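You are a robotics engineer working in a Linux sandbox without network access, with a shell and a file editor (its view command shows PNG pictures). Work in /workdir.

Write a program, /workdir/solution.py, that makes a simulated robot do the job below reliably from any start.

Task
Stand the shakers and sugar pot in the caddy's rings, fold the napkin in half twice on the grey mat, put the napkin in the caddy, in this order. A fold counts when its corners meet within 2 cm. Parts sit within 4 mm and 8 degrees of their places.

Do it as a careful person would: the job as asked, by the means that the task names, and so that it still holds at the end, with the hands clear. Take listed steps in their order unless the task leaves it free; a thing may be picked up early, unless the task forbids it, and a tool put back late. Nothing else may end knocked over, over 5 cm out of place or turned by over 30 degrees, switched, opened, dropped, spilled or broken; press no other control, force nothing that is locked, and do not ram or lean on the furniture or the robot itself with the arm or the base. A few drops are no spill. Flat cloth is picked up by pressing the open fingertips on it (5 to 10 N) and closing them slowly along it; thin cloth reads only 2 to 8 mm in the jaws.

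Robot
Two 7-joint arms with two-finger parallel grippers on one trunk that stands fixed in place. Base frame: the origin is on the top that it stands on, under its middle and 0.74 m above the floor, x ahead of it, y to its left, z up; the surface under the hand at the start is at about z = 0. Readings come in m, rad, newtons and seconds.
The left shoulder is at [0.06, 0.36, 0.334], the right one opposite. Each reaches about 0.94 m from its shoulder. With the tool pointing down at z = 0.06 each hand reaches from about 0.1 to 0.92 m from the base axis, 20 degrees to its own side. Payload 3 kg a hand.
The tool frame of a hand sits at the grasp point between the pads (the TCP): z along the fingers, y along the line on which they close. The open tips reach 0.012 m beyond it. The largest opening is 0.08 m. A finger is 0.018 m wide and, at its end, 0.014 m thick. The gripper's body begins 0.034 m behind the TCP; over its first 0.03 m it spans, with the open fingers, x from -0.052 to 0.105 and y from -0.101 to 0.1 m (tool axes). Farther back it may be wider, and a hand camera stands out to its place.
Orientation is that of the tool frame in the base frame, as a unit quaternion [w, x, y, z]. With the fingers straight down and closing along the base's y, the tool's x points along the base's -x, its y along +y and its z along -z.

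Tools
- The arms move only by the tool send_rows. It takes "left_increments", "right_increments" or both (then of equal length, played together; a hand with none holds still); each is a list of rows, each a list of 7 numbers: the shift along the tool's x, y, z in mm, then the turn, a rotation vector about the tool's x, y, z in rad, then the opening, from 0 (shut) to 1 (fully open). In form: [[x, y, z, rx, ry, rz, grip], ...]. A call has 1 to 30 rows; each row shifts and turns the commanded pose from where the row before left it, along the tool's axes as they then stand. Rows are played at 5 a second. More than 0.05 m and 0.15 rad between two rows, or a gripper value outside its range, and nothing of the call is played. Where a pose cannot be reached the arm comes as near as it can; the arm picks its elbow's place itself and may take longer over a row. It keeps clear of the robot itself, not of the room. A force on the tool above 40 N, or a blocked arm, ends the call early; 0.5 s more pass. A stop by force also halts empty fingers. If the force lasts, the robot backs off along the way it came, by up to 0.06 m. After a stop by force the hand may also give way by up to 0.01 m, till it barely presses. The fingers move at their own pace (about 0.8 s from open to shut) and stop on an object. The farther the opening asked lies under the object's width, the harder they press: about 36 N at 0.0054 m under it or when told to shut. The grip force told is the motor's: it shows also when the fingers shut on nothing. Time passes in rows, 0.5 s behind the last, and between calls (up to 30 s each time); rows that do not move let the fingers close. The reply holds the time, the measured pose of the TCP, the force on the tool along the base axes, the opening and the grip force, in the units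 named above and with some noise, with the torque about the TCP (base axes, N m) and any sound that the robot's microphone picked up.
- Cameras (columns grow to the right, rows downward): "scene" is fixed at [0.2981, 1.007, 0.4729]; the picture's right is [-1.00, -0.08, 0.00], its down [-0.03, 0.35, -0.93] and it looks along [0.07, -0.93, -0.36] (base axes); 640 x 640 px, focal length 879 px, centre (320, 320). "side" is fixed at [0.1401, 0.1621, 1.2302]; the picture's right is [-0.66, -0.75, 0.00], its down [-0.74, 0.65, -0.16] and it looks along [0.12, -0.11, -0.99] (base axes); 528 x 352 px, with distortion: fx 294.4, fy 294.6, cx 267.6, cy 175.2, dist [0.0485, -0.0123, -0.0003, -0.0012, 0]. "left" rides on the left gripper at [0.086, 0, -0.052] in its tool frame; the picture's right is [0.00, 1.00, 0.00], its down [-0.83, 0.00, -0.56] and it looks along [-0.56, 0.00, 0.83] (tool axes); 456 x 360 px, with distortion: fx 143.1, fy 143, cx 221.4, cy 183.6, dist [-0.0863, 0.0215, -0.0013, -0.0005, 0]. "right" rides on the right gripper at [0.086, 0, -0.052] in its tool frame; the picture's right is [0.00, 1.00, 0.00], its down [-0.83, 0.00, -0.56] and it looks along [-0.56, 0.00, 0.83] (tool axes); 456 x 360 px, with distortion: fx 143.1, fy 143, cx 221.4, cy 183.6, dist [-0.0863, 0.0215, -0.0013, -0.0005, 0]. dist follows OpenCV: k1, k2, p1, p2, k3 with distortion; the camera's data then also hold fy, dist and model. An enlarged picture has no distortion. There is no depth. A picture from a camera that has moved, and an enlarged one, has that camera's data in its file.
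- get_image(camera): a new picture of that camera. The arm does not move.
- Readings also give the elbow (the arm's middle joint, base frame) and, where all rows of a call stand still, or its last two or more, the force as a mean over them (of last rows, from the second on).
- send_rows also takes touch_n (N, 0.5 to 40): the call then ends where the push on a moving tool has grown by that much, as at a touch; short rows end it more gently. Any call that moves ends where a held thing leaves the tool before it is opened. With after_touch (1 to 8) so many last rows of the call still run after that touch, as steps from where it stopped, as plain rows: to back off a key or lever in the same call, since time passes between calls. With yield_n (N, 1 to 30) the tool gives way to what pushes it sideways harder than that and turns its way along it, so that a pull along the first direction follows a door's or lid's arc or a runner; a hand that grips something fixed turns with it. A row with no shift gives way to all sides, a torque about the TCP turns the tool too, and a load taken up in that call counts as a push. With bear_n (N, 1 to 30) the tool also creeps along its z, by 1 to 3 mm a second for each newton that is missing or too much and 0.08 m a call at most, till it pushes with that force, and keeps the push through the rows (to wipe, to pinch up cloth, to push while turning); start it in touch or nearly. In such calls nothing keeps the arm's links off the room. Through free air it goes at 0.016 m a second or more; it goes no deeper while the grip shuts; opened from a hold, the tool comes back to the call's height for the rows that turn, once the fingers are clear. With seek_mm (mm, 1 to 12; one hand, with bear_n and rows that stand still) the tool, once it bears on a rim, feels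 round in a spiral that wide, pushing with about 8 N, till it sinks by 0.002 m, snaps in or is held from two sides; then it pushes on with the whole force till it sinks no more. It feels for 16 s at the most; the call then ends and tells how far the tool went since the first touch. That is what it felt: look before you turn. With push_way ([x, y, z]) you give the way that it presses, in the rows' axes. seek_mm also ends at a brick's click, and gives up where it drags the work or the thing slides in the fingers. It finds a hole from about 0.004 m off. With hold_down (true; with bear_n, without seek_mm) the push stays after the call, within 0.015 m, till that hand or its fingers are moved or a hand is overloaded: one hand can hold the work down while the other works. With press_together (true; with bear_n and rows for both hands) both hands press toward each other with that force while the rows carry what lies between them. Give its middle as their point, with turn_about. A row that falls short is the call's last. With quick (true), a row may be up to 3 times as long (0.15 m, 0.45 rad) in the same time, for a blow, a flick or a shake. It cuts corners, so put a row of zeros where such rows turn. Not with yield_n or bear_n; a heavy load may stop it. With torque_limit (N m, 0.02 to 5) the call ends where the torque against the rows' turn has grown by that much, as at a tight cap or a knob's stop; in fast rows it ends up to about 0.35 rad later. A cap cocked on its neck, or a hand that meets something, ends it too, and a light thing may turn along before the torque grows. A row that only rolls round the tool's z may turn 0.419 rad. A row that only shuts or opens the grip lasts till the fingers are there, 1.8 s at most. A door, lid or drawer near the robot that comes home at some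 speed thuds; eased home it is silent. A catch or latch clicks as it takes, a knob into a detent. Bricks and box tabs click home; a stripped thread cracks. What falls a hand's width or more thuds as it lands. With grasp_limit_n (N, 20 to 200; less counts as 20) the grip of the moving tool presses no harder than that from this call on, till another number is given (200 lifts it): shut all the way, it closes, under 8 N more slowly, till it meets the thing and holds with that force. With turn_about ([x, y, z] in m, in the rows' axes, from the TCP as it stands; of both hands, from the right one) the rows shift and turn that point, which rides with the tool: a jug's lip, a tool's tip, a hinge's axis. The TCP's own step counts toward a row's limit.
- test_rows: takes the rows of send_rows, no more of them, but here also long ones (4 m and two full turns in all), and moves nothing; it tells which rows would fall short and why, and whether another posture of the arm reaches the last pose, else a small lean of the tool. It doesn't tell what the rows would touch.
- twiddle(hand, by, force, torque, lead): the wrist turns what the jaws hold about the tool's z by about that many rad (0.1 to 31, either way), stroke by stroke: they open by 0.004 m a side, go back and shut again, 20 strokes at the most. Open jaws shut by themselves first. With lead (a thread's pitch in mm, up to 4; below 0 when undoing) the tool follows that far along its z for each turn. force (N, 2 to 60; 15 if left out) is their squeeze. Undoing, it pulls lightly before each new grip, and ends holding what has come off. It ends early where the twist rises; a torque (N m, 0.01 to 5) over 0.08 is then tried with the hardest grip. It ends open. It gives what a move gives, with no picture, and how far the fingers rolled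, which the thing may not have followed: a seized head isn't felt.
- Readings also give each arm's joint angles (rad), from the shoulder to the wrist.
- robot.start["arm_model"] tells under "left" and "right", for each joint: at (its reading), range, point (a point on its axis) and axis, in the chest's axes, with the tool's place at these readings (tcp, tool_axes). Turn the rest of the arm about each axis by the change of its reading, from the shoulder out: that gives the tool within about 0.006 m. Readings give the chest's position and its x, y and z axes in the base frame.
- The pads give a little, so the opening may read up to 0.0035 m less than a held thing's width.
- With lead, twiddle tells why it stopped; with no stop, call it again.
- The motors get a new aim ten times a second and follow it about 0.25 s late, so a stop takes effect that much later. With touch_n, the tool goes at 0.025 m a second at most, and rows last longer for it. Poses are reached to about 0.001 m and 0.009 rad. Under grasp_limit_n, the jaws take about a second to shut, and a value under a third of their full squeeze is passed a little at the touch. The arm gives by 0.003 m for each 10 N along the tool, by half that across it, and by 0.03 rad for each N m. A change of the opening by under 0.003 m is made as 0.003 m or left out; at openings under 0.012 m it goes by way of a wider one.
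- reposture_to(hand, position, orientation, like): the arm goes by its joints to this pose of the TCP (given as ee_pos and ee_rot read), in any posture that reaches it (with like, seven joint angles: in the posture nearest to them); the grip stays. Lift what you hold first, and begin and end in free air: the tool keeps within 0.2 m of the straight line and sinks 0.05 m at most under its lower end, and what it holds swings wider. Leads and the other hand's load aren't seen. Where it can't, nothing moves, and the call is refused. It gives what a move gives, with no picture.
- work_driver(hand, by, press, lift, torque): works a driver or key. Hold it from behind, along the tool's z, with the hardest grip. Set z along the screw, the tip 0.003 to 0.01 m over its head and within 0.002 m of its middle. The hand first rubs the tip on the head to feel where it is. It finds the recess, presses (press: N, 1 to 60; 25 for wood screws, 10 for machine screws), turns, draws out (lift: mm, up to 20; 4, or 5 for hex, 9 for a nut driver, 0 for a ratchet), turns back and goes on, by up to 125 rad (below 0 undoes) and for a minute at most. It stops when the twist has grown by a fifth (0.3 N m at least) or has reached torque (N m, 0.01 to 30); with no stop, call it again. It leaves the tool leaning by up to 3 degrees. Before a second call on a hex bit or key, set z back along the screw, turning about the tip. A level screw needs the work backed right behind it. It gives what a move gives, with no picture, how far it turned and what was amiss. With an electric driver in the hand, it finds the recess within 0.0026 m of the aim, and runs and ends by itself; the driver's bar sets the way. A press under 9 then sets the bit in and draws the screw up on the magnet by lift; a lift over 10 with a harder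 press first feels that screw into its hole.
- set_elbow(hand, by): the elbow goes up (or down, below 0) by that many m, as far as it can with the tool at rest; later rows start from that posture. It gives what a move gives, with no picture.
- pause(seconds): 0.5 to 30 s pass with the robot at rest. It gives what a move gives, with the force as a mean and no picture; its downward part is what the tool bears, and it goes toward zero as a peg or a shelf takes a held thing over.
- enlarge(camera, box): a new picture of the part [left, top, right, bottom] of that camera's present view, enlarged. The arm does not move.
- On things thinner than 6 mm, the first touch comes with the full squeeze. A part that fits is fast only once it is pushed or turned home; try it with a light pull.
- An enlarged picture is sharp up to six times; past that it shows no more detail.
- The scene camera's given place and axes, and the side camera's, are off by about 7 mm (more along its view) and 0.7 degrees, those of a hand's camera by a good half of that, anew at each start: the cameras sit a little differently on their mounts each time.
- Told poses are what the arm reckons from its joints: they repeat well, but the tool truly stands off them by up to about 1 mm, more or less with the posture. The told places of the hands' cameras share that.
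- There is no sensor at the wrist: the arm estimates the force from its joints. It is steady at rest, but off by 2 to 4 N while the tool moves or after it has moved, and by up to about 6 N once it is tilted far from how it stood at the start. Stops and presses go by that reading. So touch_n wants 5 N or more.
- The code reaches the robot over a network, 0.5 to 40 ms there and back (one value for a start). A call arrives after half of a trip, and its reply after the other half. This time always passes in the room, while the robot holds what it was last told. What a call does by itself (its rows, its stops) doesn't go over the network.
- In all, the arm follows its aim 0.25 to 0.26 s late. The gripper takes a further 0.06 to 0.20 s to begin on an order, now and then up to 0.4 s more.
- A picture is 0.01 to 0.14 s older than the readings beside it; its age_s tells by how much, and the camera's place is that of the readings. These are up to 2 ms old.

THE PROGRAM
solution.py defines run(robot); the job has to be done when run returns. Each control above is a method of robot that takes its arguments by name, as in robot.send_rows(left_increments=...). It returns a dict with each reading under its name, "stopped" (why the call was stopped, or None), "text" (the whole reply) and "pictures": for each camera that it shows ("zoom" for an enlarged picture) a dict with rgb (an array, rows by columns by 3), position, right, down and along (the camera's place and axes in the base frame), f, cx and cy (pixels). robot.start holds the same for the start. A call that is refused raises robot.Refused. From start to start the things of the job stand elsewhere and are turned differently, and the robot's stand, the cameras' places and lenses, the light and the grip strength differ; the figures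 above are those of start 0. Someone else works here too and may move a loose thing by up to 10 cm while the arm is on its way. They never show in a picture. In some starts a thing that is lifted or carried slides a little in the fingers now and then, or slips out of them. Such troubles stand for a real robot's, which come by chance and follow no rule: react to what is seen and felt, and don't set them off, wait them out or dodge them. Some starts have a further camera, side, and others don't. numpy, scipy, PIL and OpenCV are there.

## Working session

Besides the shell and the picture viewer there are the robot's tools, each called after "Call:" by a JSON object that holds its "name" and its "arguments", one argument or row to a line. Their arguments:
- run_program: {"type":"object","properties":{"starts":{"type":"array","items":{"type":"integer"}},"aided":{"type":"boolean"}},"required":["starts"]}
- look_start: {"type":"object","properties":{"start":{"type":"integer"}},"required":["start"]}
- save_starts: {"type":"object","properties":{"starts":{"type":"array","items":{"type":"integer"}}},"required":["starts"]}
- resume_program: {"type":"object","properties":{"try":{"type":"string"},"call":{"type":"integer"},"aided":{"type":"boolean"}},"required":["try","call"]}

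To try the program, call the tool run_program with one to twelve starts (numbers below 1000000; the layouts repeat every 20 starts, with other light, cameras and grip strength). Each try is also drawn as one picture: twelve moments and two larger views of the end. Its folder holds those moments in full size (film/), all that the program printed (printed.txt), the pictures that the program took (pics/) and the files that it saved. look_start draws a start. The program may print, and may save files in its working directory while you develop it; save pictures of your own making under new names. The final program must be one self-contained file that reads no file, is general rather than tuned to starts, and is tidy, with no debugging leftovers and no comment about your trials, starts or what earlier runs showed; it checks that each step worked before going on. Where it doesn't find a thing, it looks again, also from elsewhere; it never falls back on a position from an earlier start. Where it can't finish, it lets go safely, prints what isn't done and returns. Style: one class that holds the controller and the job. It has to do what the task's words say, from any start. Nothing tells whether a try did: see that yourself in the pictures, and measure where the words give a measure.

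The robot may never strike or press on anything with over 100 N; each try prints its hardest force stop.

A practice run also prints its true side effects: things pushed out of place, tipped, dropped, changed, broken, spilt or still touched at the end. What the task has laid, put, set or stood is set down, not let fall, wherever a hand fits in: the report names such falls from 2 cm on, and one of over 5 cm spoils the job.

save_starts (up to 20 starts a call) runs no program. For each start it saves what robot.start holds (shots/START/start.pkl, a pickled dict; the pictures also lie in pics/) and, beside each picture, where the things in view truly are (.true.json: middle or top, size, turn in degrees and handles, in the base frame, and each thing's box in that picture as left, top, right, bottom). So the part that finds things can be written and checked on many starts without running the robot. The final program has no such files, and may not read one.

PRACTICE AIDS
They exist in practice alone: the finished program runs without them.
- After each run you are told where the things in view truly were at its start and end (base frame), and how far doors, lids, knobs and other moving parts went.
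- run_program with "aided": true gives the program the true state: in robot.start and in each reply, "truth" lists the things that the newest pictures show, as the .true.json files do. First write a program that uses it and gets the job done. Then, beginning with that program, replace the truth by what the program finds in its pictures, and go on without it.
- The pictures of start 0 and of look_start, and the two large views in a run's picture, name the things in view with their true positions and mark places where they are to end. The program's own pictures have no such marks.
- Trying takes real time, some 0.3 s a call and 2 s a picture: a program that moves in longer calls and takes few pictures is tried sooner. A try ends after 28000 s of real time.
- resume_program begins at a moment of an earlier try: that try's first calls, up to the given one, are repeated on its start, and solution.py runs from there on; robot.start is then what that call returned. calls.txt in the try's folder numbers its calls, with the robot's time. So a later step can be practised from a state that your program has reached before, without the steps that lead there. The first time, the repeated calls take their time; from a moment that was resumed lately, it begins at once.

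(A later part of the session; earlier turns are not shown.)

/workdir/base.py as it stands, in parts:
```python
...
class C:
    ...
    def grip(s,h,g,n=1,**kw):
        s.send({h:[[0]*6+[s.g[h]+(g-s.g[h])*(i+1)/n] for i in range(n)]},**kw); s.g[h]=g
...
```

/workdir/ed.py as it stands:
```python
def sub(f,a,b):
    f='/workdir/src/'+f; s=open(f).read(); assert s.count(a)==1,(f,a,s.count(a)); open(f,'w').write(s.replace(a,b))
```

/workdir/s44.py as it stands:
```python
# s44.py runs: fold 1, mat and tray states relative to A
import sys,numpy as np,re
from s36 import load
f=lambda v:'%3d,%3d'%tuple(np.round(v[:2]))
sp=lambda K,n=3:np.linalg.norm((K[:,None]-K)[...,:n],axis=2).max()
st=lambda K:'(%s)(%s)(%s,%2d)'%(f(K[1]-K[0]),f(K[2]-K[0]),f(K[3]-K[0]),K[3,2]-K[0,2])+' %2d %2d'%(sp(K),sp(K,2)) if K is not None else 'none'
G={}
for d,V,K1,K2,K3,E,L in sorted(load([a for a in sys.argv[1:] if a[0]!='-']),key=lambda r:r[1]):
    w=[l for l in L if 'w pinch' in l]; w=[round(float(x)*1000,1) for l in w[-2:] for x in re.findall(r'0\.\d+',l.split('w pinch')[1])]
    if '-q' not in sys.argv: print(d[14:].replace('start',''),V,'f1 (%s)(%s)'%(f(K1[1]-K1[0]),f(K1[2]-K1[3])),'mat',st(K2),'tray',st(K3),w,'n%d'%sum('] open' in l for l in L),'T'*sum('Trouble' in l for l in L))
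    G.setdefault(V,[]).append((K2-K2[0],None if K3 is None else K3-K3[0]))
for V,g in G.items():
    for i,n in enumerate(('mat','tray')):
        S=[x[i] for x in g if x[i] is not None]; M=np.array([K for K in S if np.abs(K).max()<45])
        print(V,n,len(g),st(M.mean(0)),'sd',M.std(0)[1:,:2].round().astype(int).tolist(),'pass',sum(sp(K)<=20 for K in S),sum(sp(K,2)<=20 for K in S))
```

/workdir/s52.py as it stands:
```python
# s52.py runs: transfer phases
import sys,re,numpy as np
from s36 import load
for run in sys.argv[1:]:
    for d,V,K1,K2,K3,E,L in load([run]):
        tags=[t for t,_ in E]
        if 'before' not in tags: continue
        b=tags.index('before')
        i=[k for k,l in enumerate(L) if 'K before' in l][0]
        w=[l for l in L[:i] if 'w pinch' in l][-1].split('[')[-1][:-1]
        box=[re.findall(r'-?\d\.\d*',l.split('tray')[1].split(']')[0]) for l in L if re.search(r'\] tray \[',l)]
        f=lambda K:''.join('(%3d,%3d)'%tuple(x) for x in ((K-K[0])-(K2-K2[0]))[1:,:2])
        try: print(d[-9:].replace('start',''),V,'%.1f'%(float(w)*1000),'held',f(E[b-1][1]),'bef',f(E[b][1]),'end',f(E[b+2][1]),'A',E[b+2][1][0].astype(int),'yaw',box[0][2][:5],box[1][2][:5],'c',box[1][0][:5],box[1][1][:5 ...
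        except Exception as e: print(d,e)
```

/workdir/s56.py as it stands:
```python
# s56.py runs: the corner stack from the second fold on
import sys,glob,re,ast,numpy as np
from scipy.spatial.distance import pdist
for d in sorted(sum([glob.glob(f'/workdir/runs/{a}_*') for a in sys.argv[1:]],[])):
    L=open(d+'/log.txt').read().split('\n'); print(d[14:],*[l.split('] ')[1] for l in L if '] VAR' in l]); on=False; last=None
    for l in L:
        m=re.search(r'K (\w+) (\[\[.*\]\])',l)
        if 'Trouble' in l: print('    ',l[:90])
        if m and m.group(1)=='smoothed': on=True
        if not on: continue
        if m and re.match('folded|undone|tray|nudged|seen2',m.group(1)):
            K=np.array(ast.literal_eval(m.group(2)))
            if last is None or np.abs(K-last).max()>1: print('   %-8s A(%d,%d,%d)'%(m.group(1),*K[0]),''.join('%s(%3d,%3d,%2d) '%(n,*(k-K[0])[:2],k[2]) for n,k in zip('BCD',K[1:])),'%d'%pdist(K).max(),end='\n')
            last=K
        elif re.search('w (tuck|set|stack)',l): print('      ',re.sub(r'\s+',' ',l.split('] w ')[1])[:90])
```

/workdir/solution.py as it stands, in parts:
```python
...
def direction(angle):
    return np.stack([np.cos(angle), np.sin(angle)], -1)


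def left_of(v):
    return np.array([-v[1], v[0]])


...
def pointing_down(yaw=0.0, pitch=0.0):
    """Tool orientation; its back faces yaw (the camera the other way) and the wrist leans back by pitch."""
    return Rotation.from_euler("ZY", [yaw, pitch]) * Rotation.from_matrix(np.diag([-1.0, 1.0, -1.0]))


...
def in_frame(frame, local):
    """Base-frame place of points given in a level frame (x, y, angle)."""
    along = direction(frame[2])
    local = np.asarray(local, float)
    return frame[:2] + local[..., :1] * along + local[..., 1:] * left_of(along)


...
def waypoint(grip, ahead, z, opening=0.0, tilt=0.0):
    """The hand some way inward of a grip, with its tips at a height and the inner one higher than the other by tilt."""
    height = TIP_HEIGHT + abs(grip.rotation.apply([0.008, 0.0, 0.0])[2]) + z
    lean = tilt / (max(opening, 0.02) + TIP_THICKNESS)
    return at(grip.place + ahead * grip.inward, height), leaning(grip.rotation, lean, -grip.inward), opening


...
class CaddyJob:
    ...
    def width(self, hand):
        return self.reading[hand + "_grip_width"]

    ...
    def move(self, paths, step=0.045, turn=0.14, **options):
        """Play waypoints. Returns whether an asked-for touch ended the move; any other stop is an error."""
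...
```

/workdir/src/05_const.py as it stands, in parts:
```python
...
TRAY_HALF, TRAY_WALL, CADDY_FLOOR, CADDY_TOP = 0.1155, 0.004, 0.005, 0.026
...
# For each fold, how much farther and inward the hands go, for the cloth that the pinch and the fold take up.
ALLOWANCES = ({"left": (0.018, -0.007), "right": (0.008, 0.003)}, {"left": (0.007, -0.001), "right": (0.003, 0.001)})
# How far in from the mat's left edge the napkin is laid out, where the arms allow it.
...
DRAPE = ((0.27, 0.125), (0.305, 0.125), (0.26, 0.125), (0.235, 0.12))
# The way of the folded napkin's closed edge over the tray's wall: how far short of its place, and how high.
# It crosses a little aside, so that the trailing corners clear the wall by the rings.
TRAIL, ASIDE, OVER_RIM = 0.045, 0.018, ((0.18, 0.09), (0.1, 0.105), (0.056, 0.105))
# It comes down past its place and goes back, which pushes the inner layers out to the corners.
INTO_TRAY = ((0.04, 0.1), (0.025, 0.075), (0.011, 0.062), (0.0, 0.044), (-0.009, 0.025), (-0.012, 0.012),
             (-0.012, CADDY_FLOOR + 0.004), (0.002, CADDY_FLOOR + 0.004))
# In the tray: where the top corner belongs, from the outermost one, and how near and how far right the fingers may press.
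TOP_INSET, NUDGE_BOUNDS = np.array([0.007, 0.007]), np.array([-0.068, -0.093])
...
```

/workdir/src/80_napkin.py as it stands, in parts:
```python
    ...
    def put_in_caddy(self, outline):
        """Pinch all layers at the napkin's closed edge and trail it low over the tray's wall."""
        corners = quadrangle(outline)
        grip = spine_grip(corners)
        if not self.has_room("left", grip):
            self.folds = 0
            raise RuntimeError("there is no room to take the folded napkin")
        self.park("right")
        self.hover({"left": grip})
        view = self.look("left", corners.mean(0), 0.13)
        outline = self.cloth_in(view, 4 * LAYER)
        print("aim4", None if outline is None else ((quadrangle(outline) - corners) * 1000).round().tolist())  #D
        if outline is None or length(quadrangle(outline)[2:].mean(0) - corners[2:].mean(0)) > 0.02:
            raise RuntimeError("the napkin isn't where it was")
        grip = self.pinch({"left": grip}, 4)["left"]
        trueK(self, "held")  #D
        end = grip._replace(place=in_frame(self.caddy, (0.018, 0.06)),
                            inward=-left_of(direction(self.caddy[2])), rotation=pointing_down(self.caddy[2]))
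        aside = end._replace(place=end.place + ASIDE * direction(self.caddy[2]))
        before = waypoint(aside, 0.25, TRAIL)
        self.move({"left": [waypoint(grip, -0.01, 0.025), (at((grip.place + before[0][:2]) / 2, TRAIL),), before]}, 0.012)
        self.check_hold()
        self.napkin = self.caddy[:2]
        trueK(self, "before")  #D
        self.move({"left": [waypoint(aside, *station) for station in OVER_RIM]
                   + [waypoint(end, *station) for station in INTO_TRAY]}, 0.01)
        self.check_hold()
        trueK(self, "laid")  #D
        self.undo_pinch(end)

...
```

View /workdir/m_thin.png

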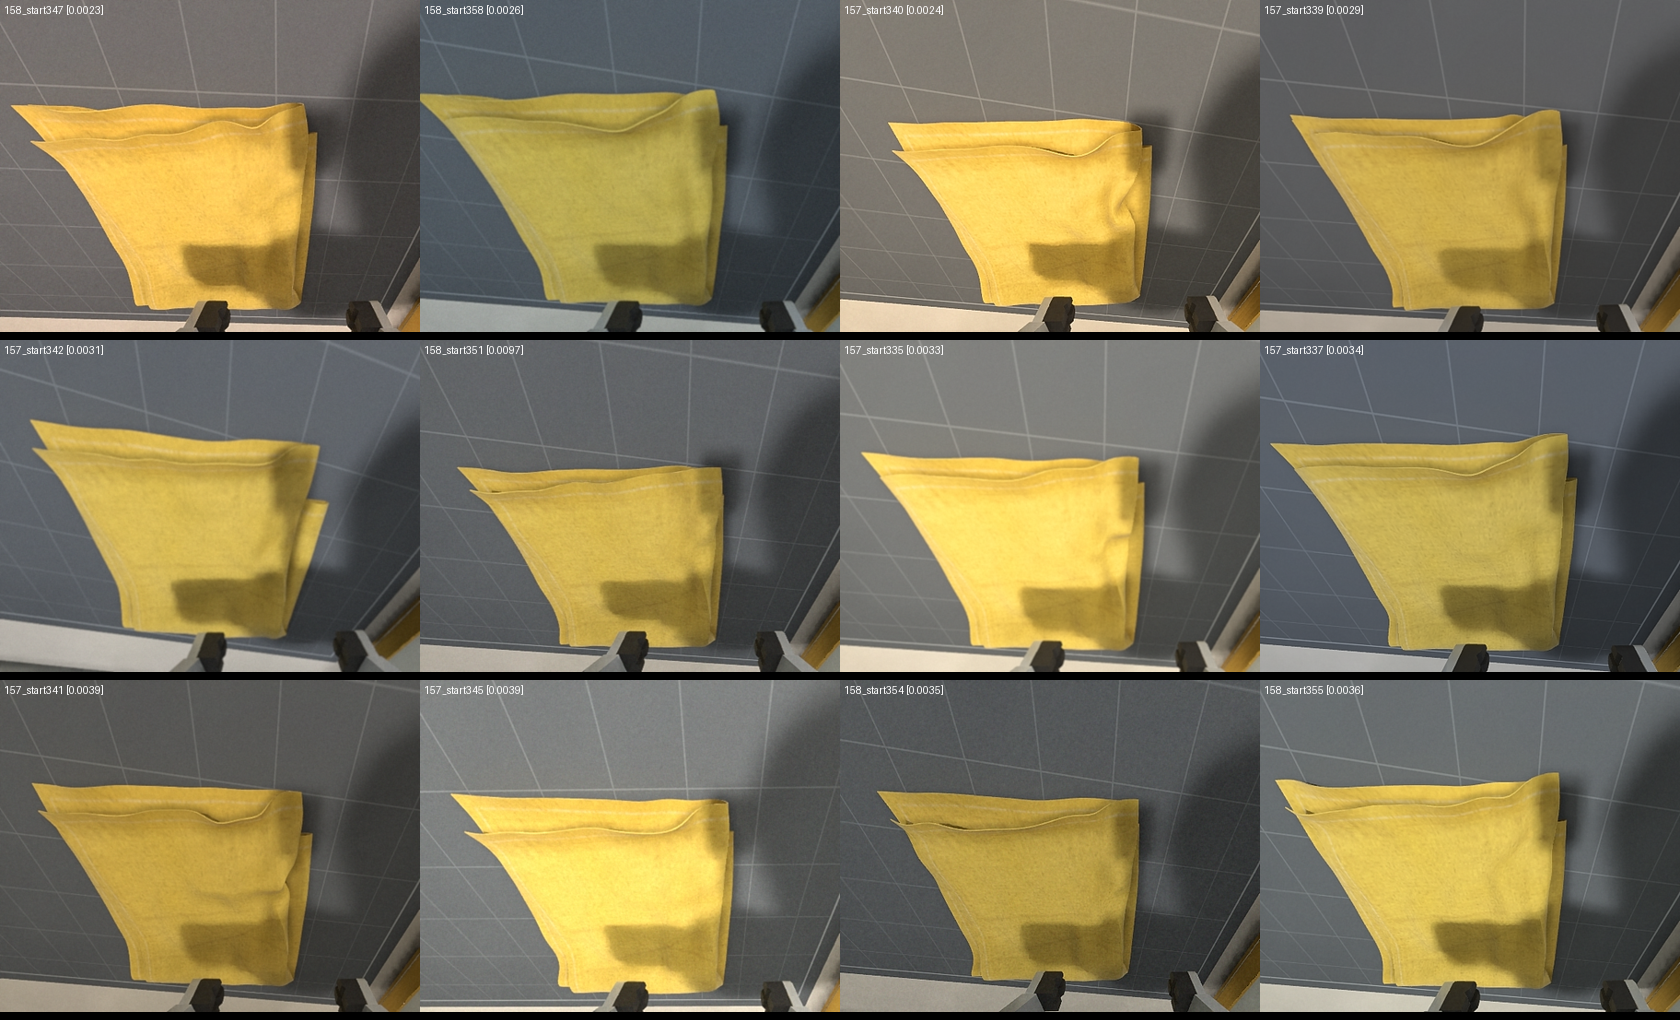

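```bash
cd /workdir; python3 - <<'EOF'
from ed import sub
sub('05_const.py', '''# The way of the folded napkin's closed edge over the tray's wall: how far short of its place, and how high.
# It crosses a little aside, so that the trailing corners clear the wall by the rings.
TRAIL, ASIDE, OVER_RIM = 0.045, 0.018, ((0.18, 0.09), (0.1, 0.105), (0.056, 0.105))
# It comes down past its place and goes back, which pushes the inner layers out to the corners.
INTO_TRAY = ((0.04, 0.1), (0.025, 0.075), (0.011, 0.062), (0.0, 0.044), (-0.009, 0.025), (-0.012, 0.012),
             (-0.012, CADDY_FLOOR + 0.004), (0.002, CADDY_FLOOR + 0.004))
''', '''# The way of the folded napkin's closed edge over the tray's wall and down: how far short of its place, and how high.
TRAIL, OVER_RIM = 0.045, ((0.18, 0.09), (0.1, 0.105), (0.056, 0.105))
INTO_TRAY = ((0.04, 0.1), (0.025, 0.075), (0.011, 0.062), (0.0, 0.044))
# The jaws read less than this where a layer of the folded napkin isn't between them.
ALL_LAYERS = 0.0028
''')
sub('05_const.py', '''{"left": (0.007, -0.001), "right": (0.003, 0.001)})''', '''{"left": (0.008, -0.001), "right": (0.0045, 0.001)})''')
sub('80_napkin.py', '''        end = grip._replace(place=in_frame(self.caddy, (0.018, 0.06)),
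                            inward=-left_of(direction(self.caddy[2])), rotation=pointing_down(self.caddy[2]))
        aside = end._replace(place=end.place + ASIDE * direction(self.caddy[2]))
        before = waypoint(aside, 0.25, TRAIL)
''', '''        crossing, end = (grip._replace(place=in_frame(self.caddy, (ahead, 0.06)), rotation=pointing_down(self.caddy[2]),
                                       inward=-left_of(direction(self.caddy[2]))) for ahead in (0.016, 0.024))
        before = waypoint(crossing, 0.25, TRAIL)
''')
sub('80_napkin.py', '''        self.move({"left": [waypoint(aside, *station) for station in OVER_RIM]
                   + [waypoint(end, *station) for station in INTO_TRAY]}, 0.01)
''', '''        # Coming down past the place and going back pushes the upper layers out to the corners.
        past, low = 0.012 if self.width("left") > ALL_LAYERS else 0.026, CADDY_FLOOR + 0.004
        descent = (*INTO_TRAY, (-0.75 * past, 0.025), (-past, 0.012), (-past, low), (0.002, low))
        self.move({"left": [waypoint(crossing, *station) for station in OVER_RIM]
                   + [waypoint(end, *station) for station in descent]}, 0.01)
''')
EOF
sh mk.sh; python3 -c "import ast;ast.parse(open('solution.py').read())"
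```

```text
(no output)
```

Call:
{"name": "run_program", "arguments": {
  "starts": [359,360,361,362,363,364,365,366,367,368,378,413],
  "aided": true
}}

```text
start 359: the program ran to its end; ended at 326 s after 143 calls; force stops 0; side effects: none; picture: runs/159_start359/film.png
truly, at the start (base frame, m): shaker middle [0.257, 0.33, 0.037], turned 62.0 degrees; shaker middle [0.253, 0.26, 0.037], turned 97.0 degrees; sugar pot middle [0.366, 0.325, 0.037], turned 73.0 degrees; napkin middle [0.276, 0.108, 0.014], its own corners [[0.219, 0.187, 0.001], [0.19, 0.031, 0.001], [0.351, 0.022, 0.001], [0.353, 0.205, 0.001]], 30% lying open; grey mat top [0.4, -0.285, 0.0], turned 90.0 degrees; caddy top [0.575, 0.125, 0.005], turned 90.0 degrees; caddy middle [0.544, 0.125, 0.013], turned 90.0 degrees
truly, at the end (base frame, m): shaker middle [0.257, 0.33, 0.037], turned 62.0 degrees; shaker middle [0.253, 0.26, 0.037], turned 97.0 degrees; sugar pot middle [0.366, 0.325, 0.037], turned 73.0 degrees; napkin middle [0.58, 0.126, 0.012], its own corners [[0.596, 0.019, 0.043], [0.587, 0.014, 0.044], [0.492, 0.062, 0.008], [0.498, 0.075, 0.018]], 27% lying open; grey mat top [0.4, -0.285, 0.0], turned 90.0 degrees; caddy top [0.575, 0.125, 0.005], turned 90.0 degrees; caddy middle [0.544, 0.125, 0.013], turned 90.0 degrees

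start 360: the program ran to its end; ended at 255 s after 124 calls; force stops 0; side effects: none; picture: runs/159_start360/film.png
truly, at the start (base frame, m): shaker middle [0.137, 0.21, 0.037], turned 102.0 degrees; shaker middle [0.464, 0.287, 0.037], turned 108.0 degrees; sugar pot middle [0.249, 0.315, 0.037], turned 91.0 degrees; napkin middle [0.276, 0.108, 0.014], its own corners [[0.219, 0.187, 0.001], [0.19, 0.031, 0.001], [0.351, 0.022, 0.001], [0.353, 0.205, 0.001]], 30% lying open; grey mat top [0.4, -0.285, 0.0], turned 90.0 degrees; caddy top [0.575, 0.125, 0.005], turned 90.0 degrees; caddy middle [0.544, 0.125, 0.013], turned 90.0 degrees
truly, at the end (base frame, m): shaker middle [0.137, 0.21, 0.037], turned 102.0 degrees; shaker middle [0.464, 0.287, 0.037], turned 108.0 degrees; sugar pot middle [0.249, 0.315, 0.037], turned 91.0 degrees; napkin middle [0.58, 0.148, 0.011], its own corners [[0.503, 0.064, 0.006], [0.503, 0.073, 0.007], [0.499, 0.061, 0.01], [0.509, 0.068, 0.017]], 25% lying open; grey mat top [0.4, -0.285, 0.0], turned 90.0 degrees; caddy top [0.575, 0.125, 0.005], turned 90.0 degrees; caddy middle [0.544, 0.125, 0.013], turned 90.0 degrees

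start 361: the program ran to its end; ended at 295 s after 136 calls; force stops 0; side effects: none; picture: runs/159_start361/film.png
truly, at the start (base frame, m): shaker middle [0.232, 0.28, 0.037], turned 112.0 degrees; shaker middle [0.421, 0.312, 0.037], turned 122.0 degrees; sugar pot middle [0.34, 0.346, 0.037], turned 117.0 degrees; napkin middle [0.276, 0.108, 0.014], its own corners [[0.219, 0.187, 0.001], [0.19, 0.031, 0.001], [0.351, 0.022, 0.001], [0.353, 0.205, 0.001]], 30% lying open; grey mat top [0.4, -0.285, 0.0], turned 90.0 degrees; caddy top [0.575, 0.125, 0.005], turned 90.0 degrees; caddy middle [0.544, 0.125, 0.013], turned 90.0 degrees
truly, at the end (base frame, m): shaker middle [0.232, 0.28, 0.037], turned 112.0 degrees; shaker middle [0.421, 0.312, 0.037], turned 122.0 degrees; sugar pot middle [0.34, 0.346, 0.037], turned 117.0 degrees; napkin middle [0.581, 0.141, 0.013], its own corners [[0.515, 0.047, 0.008], [0.512, 0.061, 0.006], [0.501, 0.054, 0.01], [0.512, 0.056, 0.018]], 24% lying open; grey mat top [0.4, -0.285, 0.0], turned 90.0 degrees; caddy top [0.575, 0.125, 0.005], turned 90.0 degrees; caddy middle [0.544, 0.125, 0.013], turned 90.0 degrees

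start 362: the program ran to its end; ended at 276 s after 133 calls; force stops 0; side effects: none; picture: runs/159_start362/film.png
truly, at the start (base frame, m): shaker middle [0.093, 0.122, 0.037], turned 121.0 degrees; shaker middle [0.362, 0.235, 0.037], turned 91.0 degrees; sugar pot middle [0.284, 0.255, 0.037], turned 125.0 degrees; napkin middle [0.276, 0.108, 0.014], its own corners [[0.219, 0.187, 0.001], [0.19, 0.031, 0.001], [0.351, 0.022, 0.001], [0.353, 0.205, 0.001]], 30% lying open; grey mat top [0.4, -0.285, 0.0], turned 90.0 degrees; caddy top [0.575, 0.125, 0.005], turned 90.0 degrees; caddy middle [0.544, 0.125, 0.013], turned 90.0 degrees
truly, at the end (base frame, m): shaker middle [0.093, 0.122, 0.037], turned 121.0 degrees; shaker middle [0.362, 0.235, 0.037], turned 91.0 degrees; sugar pot middle [0.284, 0.255, 0.037], turned 125.0 degrees; napkin middle [0.578, 0.136, 0.011], its own corners [[0.5, 0.049, 0.009], [0.502, 0.056, 0.008], [0.493, 0.057, 0.015], [0.501, 0.057, 0.013]], 25% lying open; grey mat top [0.4, -0.285, 0.0], turned 90.0 degrees; caddy top [0.575, 0.125, 0.005], turned 90.0 degrees; caddy middle [0.544, 0.125, 0.013], turned 90.0 degrees

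start 363: the program ran to its end; ended at 242 s after 120 calls; force stops 0; side effects: none; picture: runs/159_start363/film.png
truly, at the start (base frame, m): shaker middle [0.132, 0.166, 0.037], turned 78.0 degrees; shaker middle [0.346, 0.255, 0.037], turned 122.0 degrees; sugar pot middle [0.369, 0.358, 0.037], turned 122.0 degrees; napkin middle [0.276, 0.108, 0.014], its own corners [[0.219, 0.187, 0.001], [0.19, 0.031, 0.001], [0.351, 0.022, 0.001], [0.353, 0.205, 0.001]], 30% lying open; grey mat top [0.4, -0.285, 0.0], turned 90.0 degrees; caddy top [0.575, 0.125, 0.005], turned 90.0 degrees; caddy middle [0.544, 0.125, 0.013], turned 90.0 degrees
truly, at the end (base frame, m): shaker middle [0.132, 0.166, 0.037], turned 78.0 degrees; shaker middle [0.346, 0.255, 0.037], turned 122.0 degrees; sugar pot middle [0.369, 0.358, 0.037], turned 122.0 degrees; napkin middle [0.59, 0.14, 0.012], its own corners [[0.524, 0.043, 0.007], [0.526, 0.052, 0.007], [0.524, 0.045, 0.01], [0.538, 0.048, 0.018]], 24% lying open; grey mat top [0.4, -0.285, 0.0], turned 90.0 degrees; caddy top [0.575, 0.125, 0.005], turned 90.0 degrees; caddy middle [0.544, 0.125, 0.013], turned 90.0 degrees

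start 364: the program ran to its end; ended at 295 s after 137 calls; force stops 0; side effects: none; picture: runs/159_start364/film.png
truly, at the start (base frame, m): shaker middle [0.144, 0.21, 0.037], turned 123.0 degrees; shaker middle [0.272, 0.238, 0.037], turned 83.0 degrees; sugar pot middle [0.324, 0.335, 0.037], turned 128.0 degrees; napkin middle [0.276, 0.108, 0.014], its own corners [[0.219, 0.187, 0.001], [0.19, 0.031, 0.001], [0.351, 0.022, 0.001], [0.353, 0.205, 0.001]], 30% lying open; grey mat top [0.4, -0.285, 0.0], turned 90.0 degrees; caddy top [0.575, 0.125, 0.005], turned 90.0 degrees; caddy middle [0.544, 0.125, 0.013], turned 90.0 degrees
truly, at the end (base frame, m): shaker middle [0.144, 0.21, 0.037], turned 123.0 degrees; shaker middle [0.272, 0.238, 0.037], turned 83.0 degrees; sugar pot middle [0.324, 0.335, 0.037], turned 128.0 degrees; napkin middle [0.589, 0.138, 0.01], its own corners [[0.531, 0.043, 0.008], [0.529, 0.048, 0.008], [0.514, 0.046, 0.012], [0.521, 0.051, 0.013]], 26% lying open; grey mat top [0.4, -0.285, 0.0], turned 90.0 degrees; caddy top [0.575, 0.125, 0.005], turned 90.0 degrees; caddy middle [0.544, 0.125, 0.013], turned 90.0 degrees

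start 365: the program ran to its end; ended at 272 s after 132 calls; force stops 0; side effects: none; picture: runs/159_start365/film.png
truly, at the start (base frame, m): shaker middle [0.239, 0.242, 0.037], turned 112.0 degrees; shaker middle [0.349, 0.246, 0.037], turned 105.0 degrees; sugar pot middle [0.331, 0.344, 0.037], turned 70.0 degrees; napkin middle [0.276, 0.108, 0.014], its own corners [[0.219, 0.187, 0.001], [0.19, 0.031, 0.001], [0.351, 0.022, 0.001], [0.353, 0.205, 0.001]], 30% lying open; grey mat top [0.4, -0.285, 0.0], turned 90.0 degrees; caddy top [0.575, 0.125, 0.005], turned 90.0 degrees; caddy middle [0.544, 0.125, 0.013], turned 90.0 degrees
truly, at the end (base frame, m): shaker middle [0.239, 0.242, 0.037], turned 112.0 degrees; shaker middle [0.349, 0.246, 0.037], turned 105.0 degrees; sugar pot middle [0.331, 0.344, 0.037], turned 70.0 degrees; napkin middle [0.58, 0.145, 0.012], its own corners [[0.506, 0.062, 0.006], [0.504, 0.07, 0.006], [0.499, 0.058, 0.007], [0.51, 0.064, 0.017]], 25% lying open; grey mat top [0.4, -0.285, 0.0], turned 90.0 degrees; caddy top [0.575, 0.125, 0.005], turned 90.0 degrees; caddy middle [0.544, 0.125, 0.013], turned 90.0 degrees

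start 366: the program ran to its end; ended at 290 s after 137 calls; force stops 0; side effects: none; picture: runs/159_start366/film.png
truly, at the start (base frame, m): shaker middle [0.125, 0.162, 0.037], turned 93.0 degrees; shaker middle [0.314, 0.233, 0.037], turned 103.0 degrees; sugar pot middle [0.402, 0.348, 0.037], turned 111.0 degrees; napkin middle [0.276, 0.108, 0.014], its own corners [[0.219, 0.187, 0.001], [0.19, 0.031, 0.001], [0.351, 0.022, 0.001], [0.353, 0.205, 0.001]], 30% lying open; grey mat top [0.4, -0.285, 0.0], turned 90.0 degrees; caddy top [0.575, 0.125, 0.005], turned 90.0 degrees; caddy middle [0.544, 0.125, 0.013], turned 90.0 degrees
truly, at the end (base frame, m): shaker middle [0.125, 0.162, 0.037], turned 93.0 degrees; shaker middle [0.314, 0.233, 0.037], turned 103.0 degrees; sugar pot middle [0.402, 0.348, 0.037], turned 111.0 degrees; napkin middle [0.582, 0.143, 0.01], its own corners [[0.508, 0.058, 0.006], [0.508, 0.065, 0.007], [0.506, 0.05, 0.009], [0.517, 0.056, 0.017]], 25% lying open; grey mat top [0.4, -0.285, 0.0], turned 90.0 degrees; caddy top [0.575, 0.125, 0.005], turned 90.0 degrees; caddy middle [0.544, 0.125, 0.013], turned 90.0 degrees

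start 367: the program ran to its end; ended at 276 s after 132 calls; force stops 0; side effects: none; picture: runs/159_start367/film.png
truly, at the start (base frame, m): shaker middle [0.125, 0.198, 0.037], turned 65.0 degrees; shaker middle [0.418, 0.291, 0.037], turned 123.0 degrees; sugar pot middle [0.285, 0.267, 0.037], turned 100.0 degrees; napkin middle [0.276, 0.108, 0.014], its own corners [[0.219, 0.187, 0.001], [0.19, 0.031, 0.001], [0.351, 0.022, 0.001], [0.353, 0.205, 0.001]], 30% lying open; grey mat top [0.4, -0.285, 0.0], turned 90.0 degrees; caddy top [0.575, 0.125, 0.005], turned 90.0 degrees; caddy middle [0.544, 0.125, 0.013], turned 90.0 degrees
truly, at the end (base frame, m): shaker middle [0.125, 0.198, 0.037], turned 65.0 degrees; shaker middle [0.418, 0.291, 0.037], turned 123.0 degrees; sugar pot middle [0.285, 0.267, 0.037], turned 100.0 degrees; napkin middle [0.586, 0.147, 0.011], its own corners [[0.514, 0.055, 0.007], [0.516, 0.066, 0.007], [0.512, 0.056, 0.01], [0.522, 0.058, 0.012]], 25% lying open; grey mat top [0.4, -0.285, 0.0], turned 90.0 degrees; caddy top [0.575, 0.125, 0.005], turned 90.0 degrees; caddy middle [0.544, 0.125, 0.013], turned 90.0 degrees

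start 368: the program ran to its end; ended at 292 s after 137 calls; force stops 0; side effects: none; picture: runs/159_start368/film.png
truly, at the start (base frame, m): shaker middle [0.129, 0.158, 0.037], turned 82.0 degrees; shaker middle [0.293, 0.255, 0.037], turned 126.0 degrees; sugar pot middle [0.411, 0.356, 0.037], turned 107.0 degrees; napkin middle [0.276, 0.108, 0.014], its own corners [[0.219, 0.187, 0.001], [0.19, 0.031, 0.001], [0.351, 0.022, 0.001], [0.353, 0.205, 0.001]], 30% lying open; grey mat top [0.4, -0.285, 0.0], turned 90.0 degrees; caddy top [0.575, 0.125, 0.005], turned 90.0 degrees; caddy middle [0.544, 0.125, 0.013], turned 90.0 degrees
truly, at the end (base frame, m): shaker middle [0.129, 0.158, 0.037], turned 82.0 degrees; shaker middle [0.293, 0.255, 0.037], turned 126.0 degrees; sugar pot middle [0.411, 0.356, 0.037], turned 107.0 degrees; napkin middle [0.584, 0.142, 0.012], its own corners [[0.511, 0.055, 0.006], [0.507, 0.073, 0.006], [0.499, 0.059, 0.008], [0.508, 0.065, 0.011]], 25% lying open; grey mat top [0.4, -0.285, 0.0], turned 90.0 degrees; caddy top [0.575, 0.125, 0.005], turned 90.0 degrees; caddy middle [0.544, 0.125, 0.013], turned 90.0 degrees

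start 378: the program ran to its end; ended at 279 s after 132 calls; force stops 0; side effects: none; picture: runs/159_start378/film.png
truly, at the start (base frame, m): shaker middle [0.084, 0.174, 0.037], turned 84.0 degrees; shaker middle [0.333, 0.239, 0.037], turned 96.0 degrees; sugar pot middle [0.33, 0.323, 0.037], turned 101.0 degrees; napkin middle [0.276, 0.108, 0.014], its own corners [[0.219, 0.187, 0.001], [0.19, 0.031, 0.001], [0.351, 0.022, 0.001], [0.353, 0.205, 0.001]], 30% lying open; grey mat top [0.4, -0.285, 0.0], turned 90.0 degrees; caddy top [0.575, 0.125, 0.005], turned 90.0 degrees; caddy middle [0.544, 0.125, 0.013], turned 90.0 degrees
truly, at the end (base frame, m): shaker middle [0.084, 0.174, 0.037], turned 84.0 degrees; shaker middle [0.333, 0.239, 0.037], turned 96.0 degrees; sugar pot middle [0.33, 0.323, 0.037], turned 101.0 degrees; napkin middle [0.582, 0.147, 0.011], its own corners [[0.507, 0.061, 0.008], [0.507, 0.069, 0.007], [0.493, 0.069, 0.011], [0.502, 0.069, 0.013]], 24% lying open; grey mat top [0.4, -0.285, 0.0], turned 90.0 degrees; caddy top [0.575, 0.125, 0.005], turned 90.0 degrees; caddy middle [0.544, 0.125, 0.013], turned 90.0 degrees

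start 413: the program ran to its end; ended at 283 s after 134 calls; force stops 0; side effects: none; picture: runs/159_start413/film.png
truly, at the start (base frame, m): shaker middle [0.132, 0.218, 0.037], turned 95.0 degrees; shaker middle [0.311, 0.205, 0.037], turned 75.0 degrees; sugar pot middle [0.24, 0.234, 0.037], turned 127.0 degrees; napkin middle [0.226, 0.058, 0.014], its own corners [[0.169, 0.137, 0.001], [0.14, -0.019, 0.001], [0.301, -0.028, 0.001], [0.303, 0.155, 0.001]], 30% lying open; grey mat top [0.35, -0.335, 0.0], turned 90.0 degrees; caddy top [0.525, 0.075, 0.005], turned 90.0 degrees; caddy middle [0.494, 0.075, 0.013], turned 90.0 degrees
truly, at the end (base frame, m): shaker middle [0.132, 0.218, 0.037], turned 95.0 degrees; shaker middle [0.311, 0.205, 0.037], turned 75.0 degrees; sugar pot middle [0.24, 0.234, 0.037], turned 127.0 degrees; napkin middle [0.537, 0.094, 0.011], its own corners [[0.458, 0.003, 0.009], [0.456, 0.04, 0.006], [0.453, 0.018, 0.009], [0.46, 0.008, 0.009]], 25% lying open; grey mat top [0.35, -0.335, 0.0], turned 90.0 degrees; caddy top [0.525, 0.075, 0.005], turned 90.0 degrees; caddy middle [0.494, 0.075, 0.013], turned 90.0 degrees
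```

```bash
cd /workdir; python3 s44.py 159; python3 s52.py 159; python3 s56.py 159 | grep -v stack
```

```text
159_359 0 f1 (  1,  2)( -7,-23) mat (  2,  4)(-21, 12)( 10, 32, 6) 37 36 tray ( -9, -5)(-104, 43)(-98, 56,-25) 117 112 [2.2, 3.5, 2.6] n31 
159_360 0 f1 (  5,  4)(  1, -4) mat (  3,  7)( -2,  0)(  8,  3, 4) 10 10 tray (  0,  9)( -4, -3)(  6,  4,11) 14 12 [7.9, 3.0, 3.6] n26 
159_361 0 f1 (  3,  5)(  1, -6) mat (  2,  6)( -2,  0)( 12,  4,13) 18 14 tray ( -3, 14)(-14,  7)( -3,  9,10) 15 15 [7.9, 3.6, 3.2] n29 
159_362 0 f1 (  4,  4)(  0, -3) mat (  2,  7)(  0,  0)( 11,  0, 4) 11 11 tray (  2,  7)( -7,  8)(  1,  8, 4) 12 10 [9.1, 4.4, 4.4] n28 
159_363 0 f1 (  3,  4)( -2, -9) mat (  1,  7)( -3,  0)( 10,  8,14) 18 15 tray (  2,  9)(  0,  2)( 14,  5,11) 18 14 [3.3, 4.3, 3.3] n25 
159_364 0 f1 (  4,  4)(  1, -3) mat (  3,  8)(-16,  9)(  3,  6, 7) 19 19 tray ( -2,  5)(-17,  3)(-10,  8, 5) 17 17 [8.1, 3.8, 3.2] n29 
159_365 0 f1 (  3,  4)(  0, -6) mat (  1,  7)( -5,  1)(  9,  4,12) 17 14 tray ( -2,  8)( -7, -4)(  4,  2,11) 16 13 [8.9, 3.3, 3.0] n28 
159_366 0 f1 (  5,  5)(  0, -6) mat (  3,  7)( -2, -2)( 10,  0, 5) 12 12 tray (  0,  7)( -2, -8)(  9, -2,11) 16 15 [10.1, 3.2, 4.0] n29 
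159_367 0 f1 (  5,  5)(  0, -6) mat (  3,  7)( -2,  4)( 10,  4, 9) 14 12 tray (  2, 11)( -2,  1)(  8,  3, 5) 11 11 [7.2, 3.4, 3.1] n28 
159_368 0 f1 (  5,  5)(  0, -5) mat (  4,  9)( -1, -2)( 10, -1, 4) 13 12 tray ( -4, 18)(-12,  4)( -3, 10, 5) 18 18 [9.8, 3.6, 3.0] n29 
159_378 0 f1 (  2,  5)(  0, -6) mat (  0,  8)( -7,  5)(  5,  8,13) 16 12 tray (  0,  8)(-14,  8)( -5,  8, 5) 16 16 [6.7, 3.1, 3.8] n28 
159_413 0 f1 (  1, 21)( -3,  3) mat (  0, 28)(  0,  6)(  6,  1, 1) 28 28 tray ( -2, 37)( -5, 15)(  2,  5, 0) 37 37 [2.3, 3.1, 3.9] n28 
0 mat 12 (  2,  9)( -5,  3)(  9,  6, 7) 14 14 sd [[1, 6], [6, 4], [3, 8]] pass 10 10
0 tray 12 ( -1, 12)( -8,  3)(  2,  5, 7) 12 12 sd [[2, 9], [5, 6], [7, 3]] pass 10 10
_359 0 2.6 held (  0,  0)( -1,  0)(  0, -2) bef (  0, -1)(  1, 28)(  3, 24) end ( -6, -5)(-69, 35)(-75, 35) A [596  15  45] yaw -0.04 -0.02 c 0.579 0.123
_360 0 3.6 held (  1,  0)(  1, -1)(  5, -1) bef (  2, -2)(  2, -1)(  7, -4) end ( -3,  2)( -2, -3)(  7, -3) A [503  64   7] yaw 0.003 0.026 c 0.580 0.146
_361 0 3.2 held (  0,  0)(  1, -1)(  5,  0) bef (  0,  1)(  0,  0)(  4, -1) end ( -4,  9)( -7,  7)(  3,  7) A [515  47   8] yaw 0.020 0.071 c 0.581 0.139
_362 0 4.4 held (  2, -1)(  1,  0)(  3, -2) bef (  2, -1)(  2,  0)(  2, -4) end (  0,  0)( -7,  8)( -4,  6) A [500  49   9] yaw 0.001 0.002 c 0.578 0.139
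_363 0 3.3 held (  0,  0)(  5, -2)(  6, -4) bef (  0,  0)(  4, -2)(  6, -5) end (  1,  2)(  3,  2)(  4, -3) A [524  43   7] yaw 0.129 0.128 c 0.589 0.136
_364 0 3.2 held ( -1,  0)(  4,  0)(  6,  0) bef ( -1,  0)(  4, -1)(  5, -1) end ( -7, -2)( -6, -4)( -4, -3) A [531  43   9] yaw 0.101 0.136 c 0.584 0.141
_365 0 3.0 held (  0, -1)(  1, -2)(  3, -2) bef (  1,  0)(  0, -1)(  4, -4) end ( -3,  1)( -1, -5)(  5, -9) A [507  62   6] yaw 0.029 0.042 c 0.580 0.144
_366 0 4.0 held (  0,  0)(  2, -1)(  6, -3) bef (  2, -1)(  0,  0)(  7, -5) end ( -3,  0)( -2, -4)(  8, -8) A [508  58   8] yaw 0.059 0.077 c 0.582 0.142
_367 0 3.1 held (  0,  0)(  1, -2)(  3, -3) bef (  1,  0)(  2, -2)(  3, -4) end ( -1,  4)(  0, -3)(  5, -7) A [514  55   7] yaw 0.062 0.082 c 0.587 0.146
_368 0 3.0 held (  0,  0)(  0, -1)(  8, -1) bef (  1, -1)(  1, -1)(  8, -4) end ( -8,  8)(-10,  6)( 16, -4) A [511  55   6] yaw -0.00 0.017 c 0.584 0.143
_378 0 3.8 held (  1,  0)(  1, -1)(  5, -3) bef (  3, -1)(  2,  0)(  5, -5) end (  0,  0)( -7,  3)( -6, -2) A [507  61   8] yaw 0.003 0.000 c 0.581 0.143
_413 0 3.9 held (  0,  0)(  0,  0)(  2,  0) bef (  5,  0)(  1,  0)(  2, -1) end ( -2,  8)( -5,  9)( -3,  8) A [458   4  10] yaw -0.00 -0.00 c 0.533 0.089
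159_start359 VAR 0
   seen2    A(418,-292,4) B(  2,  4, 4) C(-21, 12, 4) D( 10, 32,10)  37
   seen2    A(596,15,45) B( -4, -1,44) C(-90, 47,13) D(-65, 67,17)  106
       set [-29. -12.]
   tray1    A(596,16,45) B( -4, -2,44) C(-92, 46,11) D(-77, 60,18)  108
       set [-19. -5.]
   tray2    A(596,18,45) B( -8, -5,44) C(-100, 43,11) D(-85, 56,17)  114
       set [-17. -4.]
   tray3    A(596,18,44) B( -8, -5,44) C(-100, 43,10) D(-91, 55,19)  114
       set [-15. -2.]
   tray4    A(596,18,44) B( -8, -4,44) C(-101, 43, 9) D(-95, 56,18)  115
       set [-12. -3.]
       set [-13. -3.]
   tray6    A(596,19,43) B( -9, -5,44) C(-104, 43, 8) D(-98, 56,18)  117
159_start360 VAR 0
   seen2    A(424,-304,1) B(  3,  7, 2) C( -2,  0, 6) D(  8,  3, 5)  10
   seen2    A(503,64,7) B(  0,  9, 7) C( -4, -3,12) D( 15,  0,10)  19
       set [-11. 5.]
   tray1    A(503,64,6) B(  0,  9, 7) C( -4, -3,10) D(  6,  4,17)  14
159_start361 VAR 0
   seen2    A(422,-297,1) B(  2,  6, 2) C( -2,  0, 2) D( 12,  4,14)  18
   seen2    A(515,47,8) B( -2, 15, 6) C( -9,  7,10) D( 15, 11,15)  24
       set [-15. -5.]
   tray1    A(515,47,8) B( -3, 14, 6) C(-13,  7,11) D(  2,  8,19)  17
       set [-6. -0.]
   tray2    A(515,47,8) B( -3, 14, 6) C(-14,  7,10) D( -3,  9,18)  15
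159_start362 VAR 0
   seen2    A(417,-291,1) B(  2,  7, 2) C(  0,  0, 8) D( 11,  0, 5)  11
   seen2    A(500,49,9) B(  2,  7, 8) C( -7,  8,15) D(  7,  6,12)  14
       set [-7. 2.]
   tray1    A(500,49,9) B(  2,  7, 8) C( -7,  8,15) D(  1,  8,13)  12
159_start363 VAR 0
   seen2    A(421,-288,1) B(  1,  7, 2) C( -3,  0, 9) D( 10,  8,15)  18
   seen2    A(524,43,7) B(  2,  9, 7) C(  0,  2,10) D( 14,  5,18)  18
159_start364 VAR 0
   seen2    A(414,-288,3) B(  3,  8, 3) C(-16,  9, 6) D(  3,  6,10)  19
   seen2    A(531,43,9) B( -4,  6, 8) C(-22,  5,10) D( -1,  3,14)  22
       set far
   tray1    A(531,43,8) B( -2,  5, 8) C(-17,  3,12) D( 11,  1,13)  28
       set [-19. 4.]
   tray2    A(531,43,8) B( -2,  5, 8) C(-17,  3,12) D(-10,  8,13)  17
159_start365 VAR 0
   seen2    A(424,-297,1) B(  1,  7, 2) C( -5,  1, 3) D(  9,  4,13)  17
   seen2    A(507,62,6) B( -2,  8, 6) C( -6, -4, 7) D( 14, -5,11)  21
       set [-11. 7.]
   tray1    A(506,62,6) B( -2,  8, 6) C( -7, -4, 7) D(  4,  2,17)  16
159_start366 VAR 0
   seen2    A(422,-302,1) B(  3,  7, 2) C( -2, -2, 7) D( 10,  0, 6)  12
   seen2    A(508,58,8) B(  0,  7, 8) C( -4, -6,13) D( 18, -8, 8)  23
       set far
   tray1    A(508,58,7) B(  0,  7, 7) C( -1, -8,10) D( 31,-12, 8)  36
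       set [-23. 11.]
   tray2    A(508,58,6) B(  0,  7, 7) C( -2, -8, 9) D(  9, -2,17)  16
159_start367 VAR 0
   seen2    A(422,-303,1) B(  3,  7, 2) C( -2,  4, 8) D( 10,  4,10)  14
   seen2    A(514,55,7) B(  2, 11, 7) C( -2,  1,10) D( 15, -3, 9)  19
       set [-8. 7.]
   tray1    A(514,55,7) B(  2, 11, 7) C( -2,  1,10) D(  8,  3,12)  11
159_start368 VAR 0
   seen2    A(416,-296,1) B(  4,  9, 2) C( -1, -2, 8) D( 10, -1, 5)  13
   seen2    A(511,55,6) B( -4, 17, 6) C(-11,  4,11) D( 26, -5, 7)  38
       set [-27. 17.]
   tray1    A(511,55,6) B( -4, 17, 6) C(-11,  4, 9) D(  5,  8,14)  17
       set [-7. 3.]
   tray2    A(511,55,6) B( -4, 18, 6) C(-12,  4, 8) D( -3, 10,11)  18
159_start378 VAR 0
   seen2    A(423,-292,1) B(  0,  8, 2) C( -7,  5, 7) D(  5,  8,14)  16
   seen2    A(507,61,8) B(  0,  8, 7) C(-14,  8,12) D( -1,  6,12)  16
       set [-7. 1.]
   tray1    A(507,61,8) B(  0,  8, 7) C(-14,  8,11) D( -5,  8,13)  16
159_start413 VAR 0
   seen2    A(400,-284,2) B(  0, 28, 2) C(  0,  6, 6) D(  6,  1, 3)  28
   seen2    A(458,4,10) B( -2, 36, 6) C( -5, 15,11) D(  3,  9, 8)  36
       set [-3. -6.]
   tray1    A(458,3,9) B( -2, 37, 6) C( -5, 15, 9) D(  2,  5, 9)  37
```

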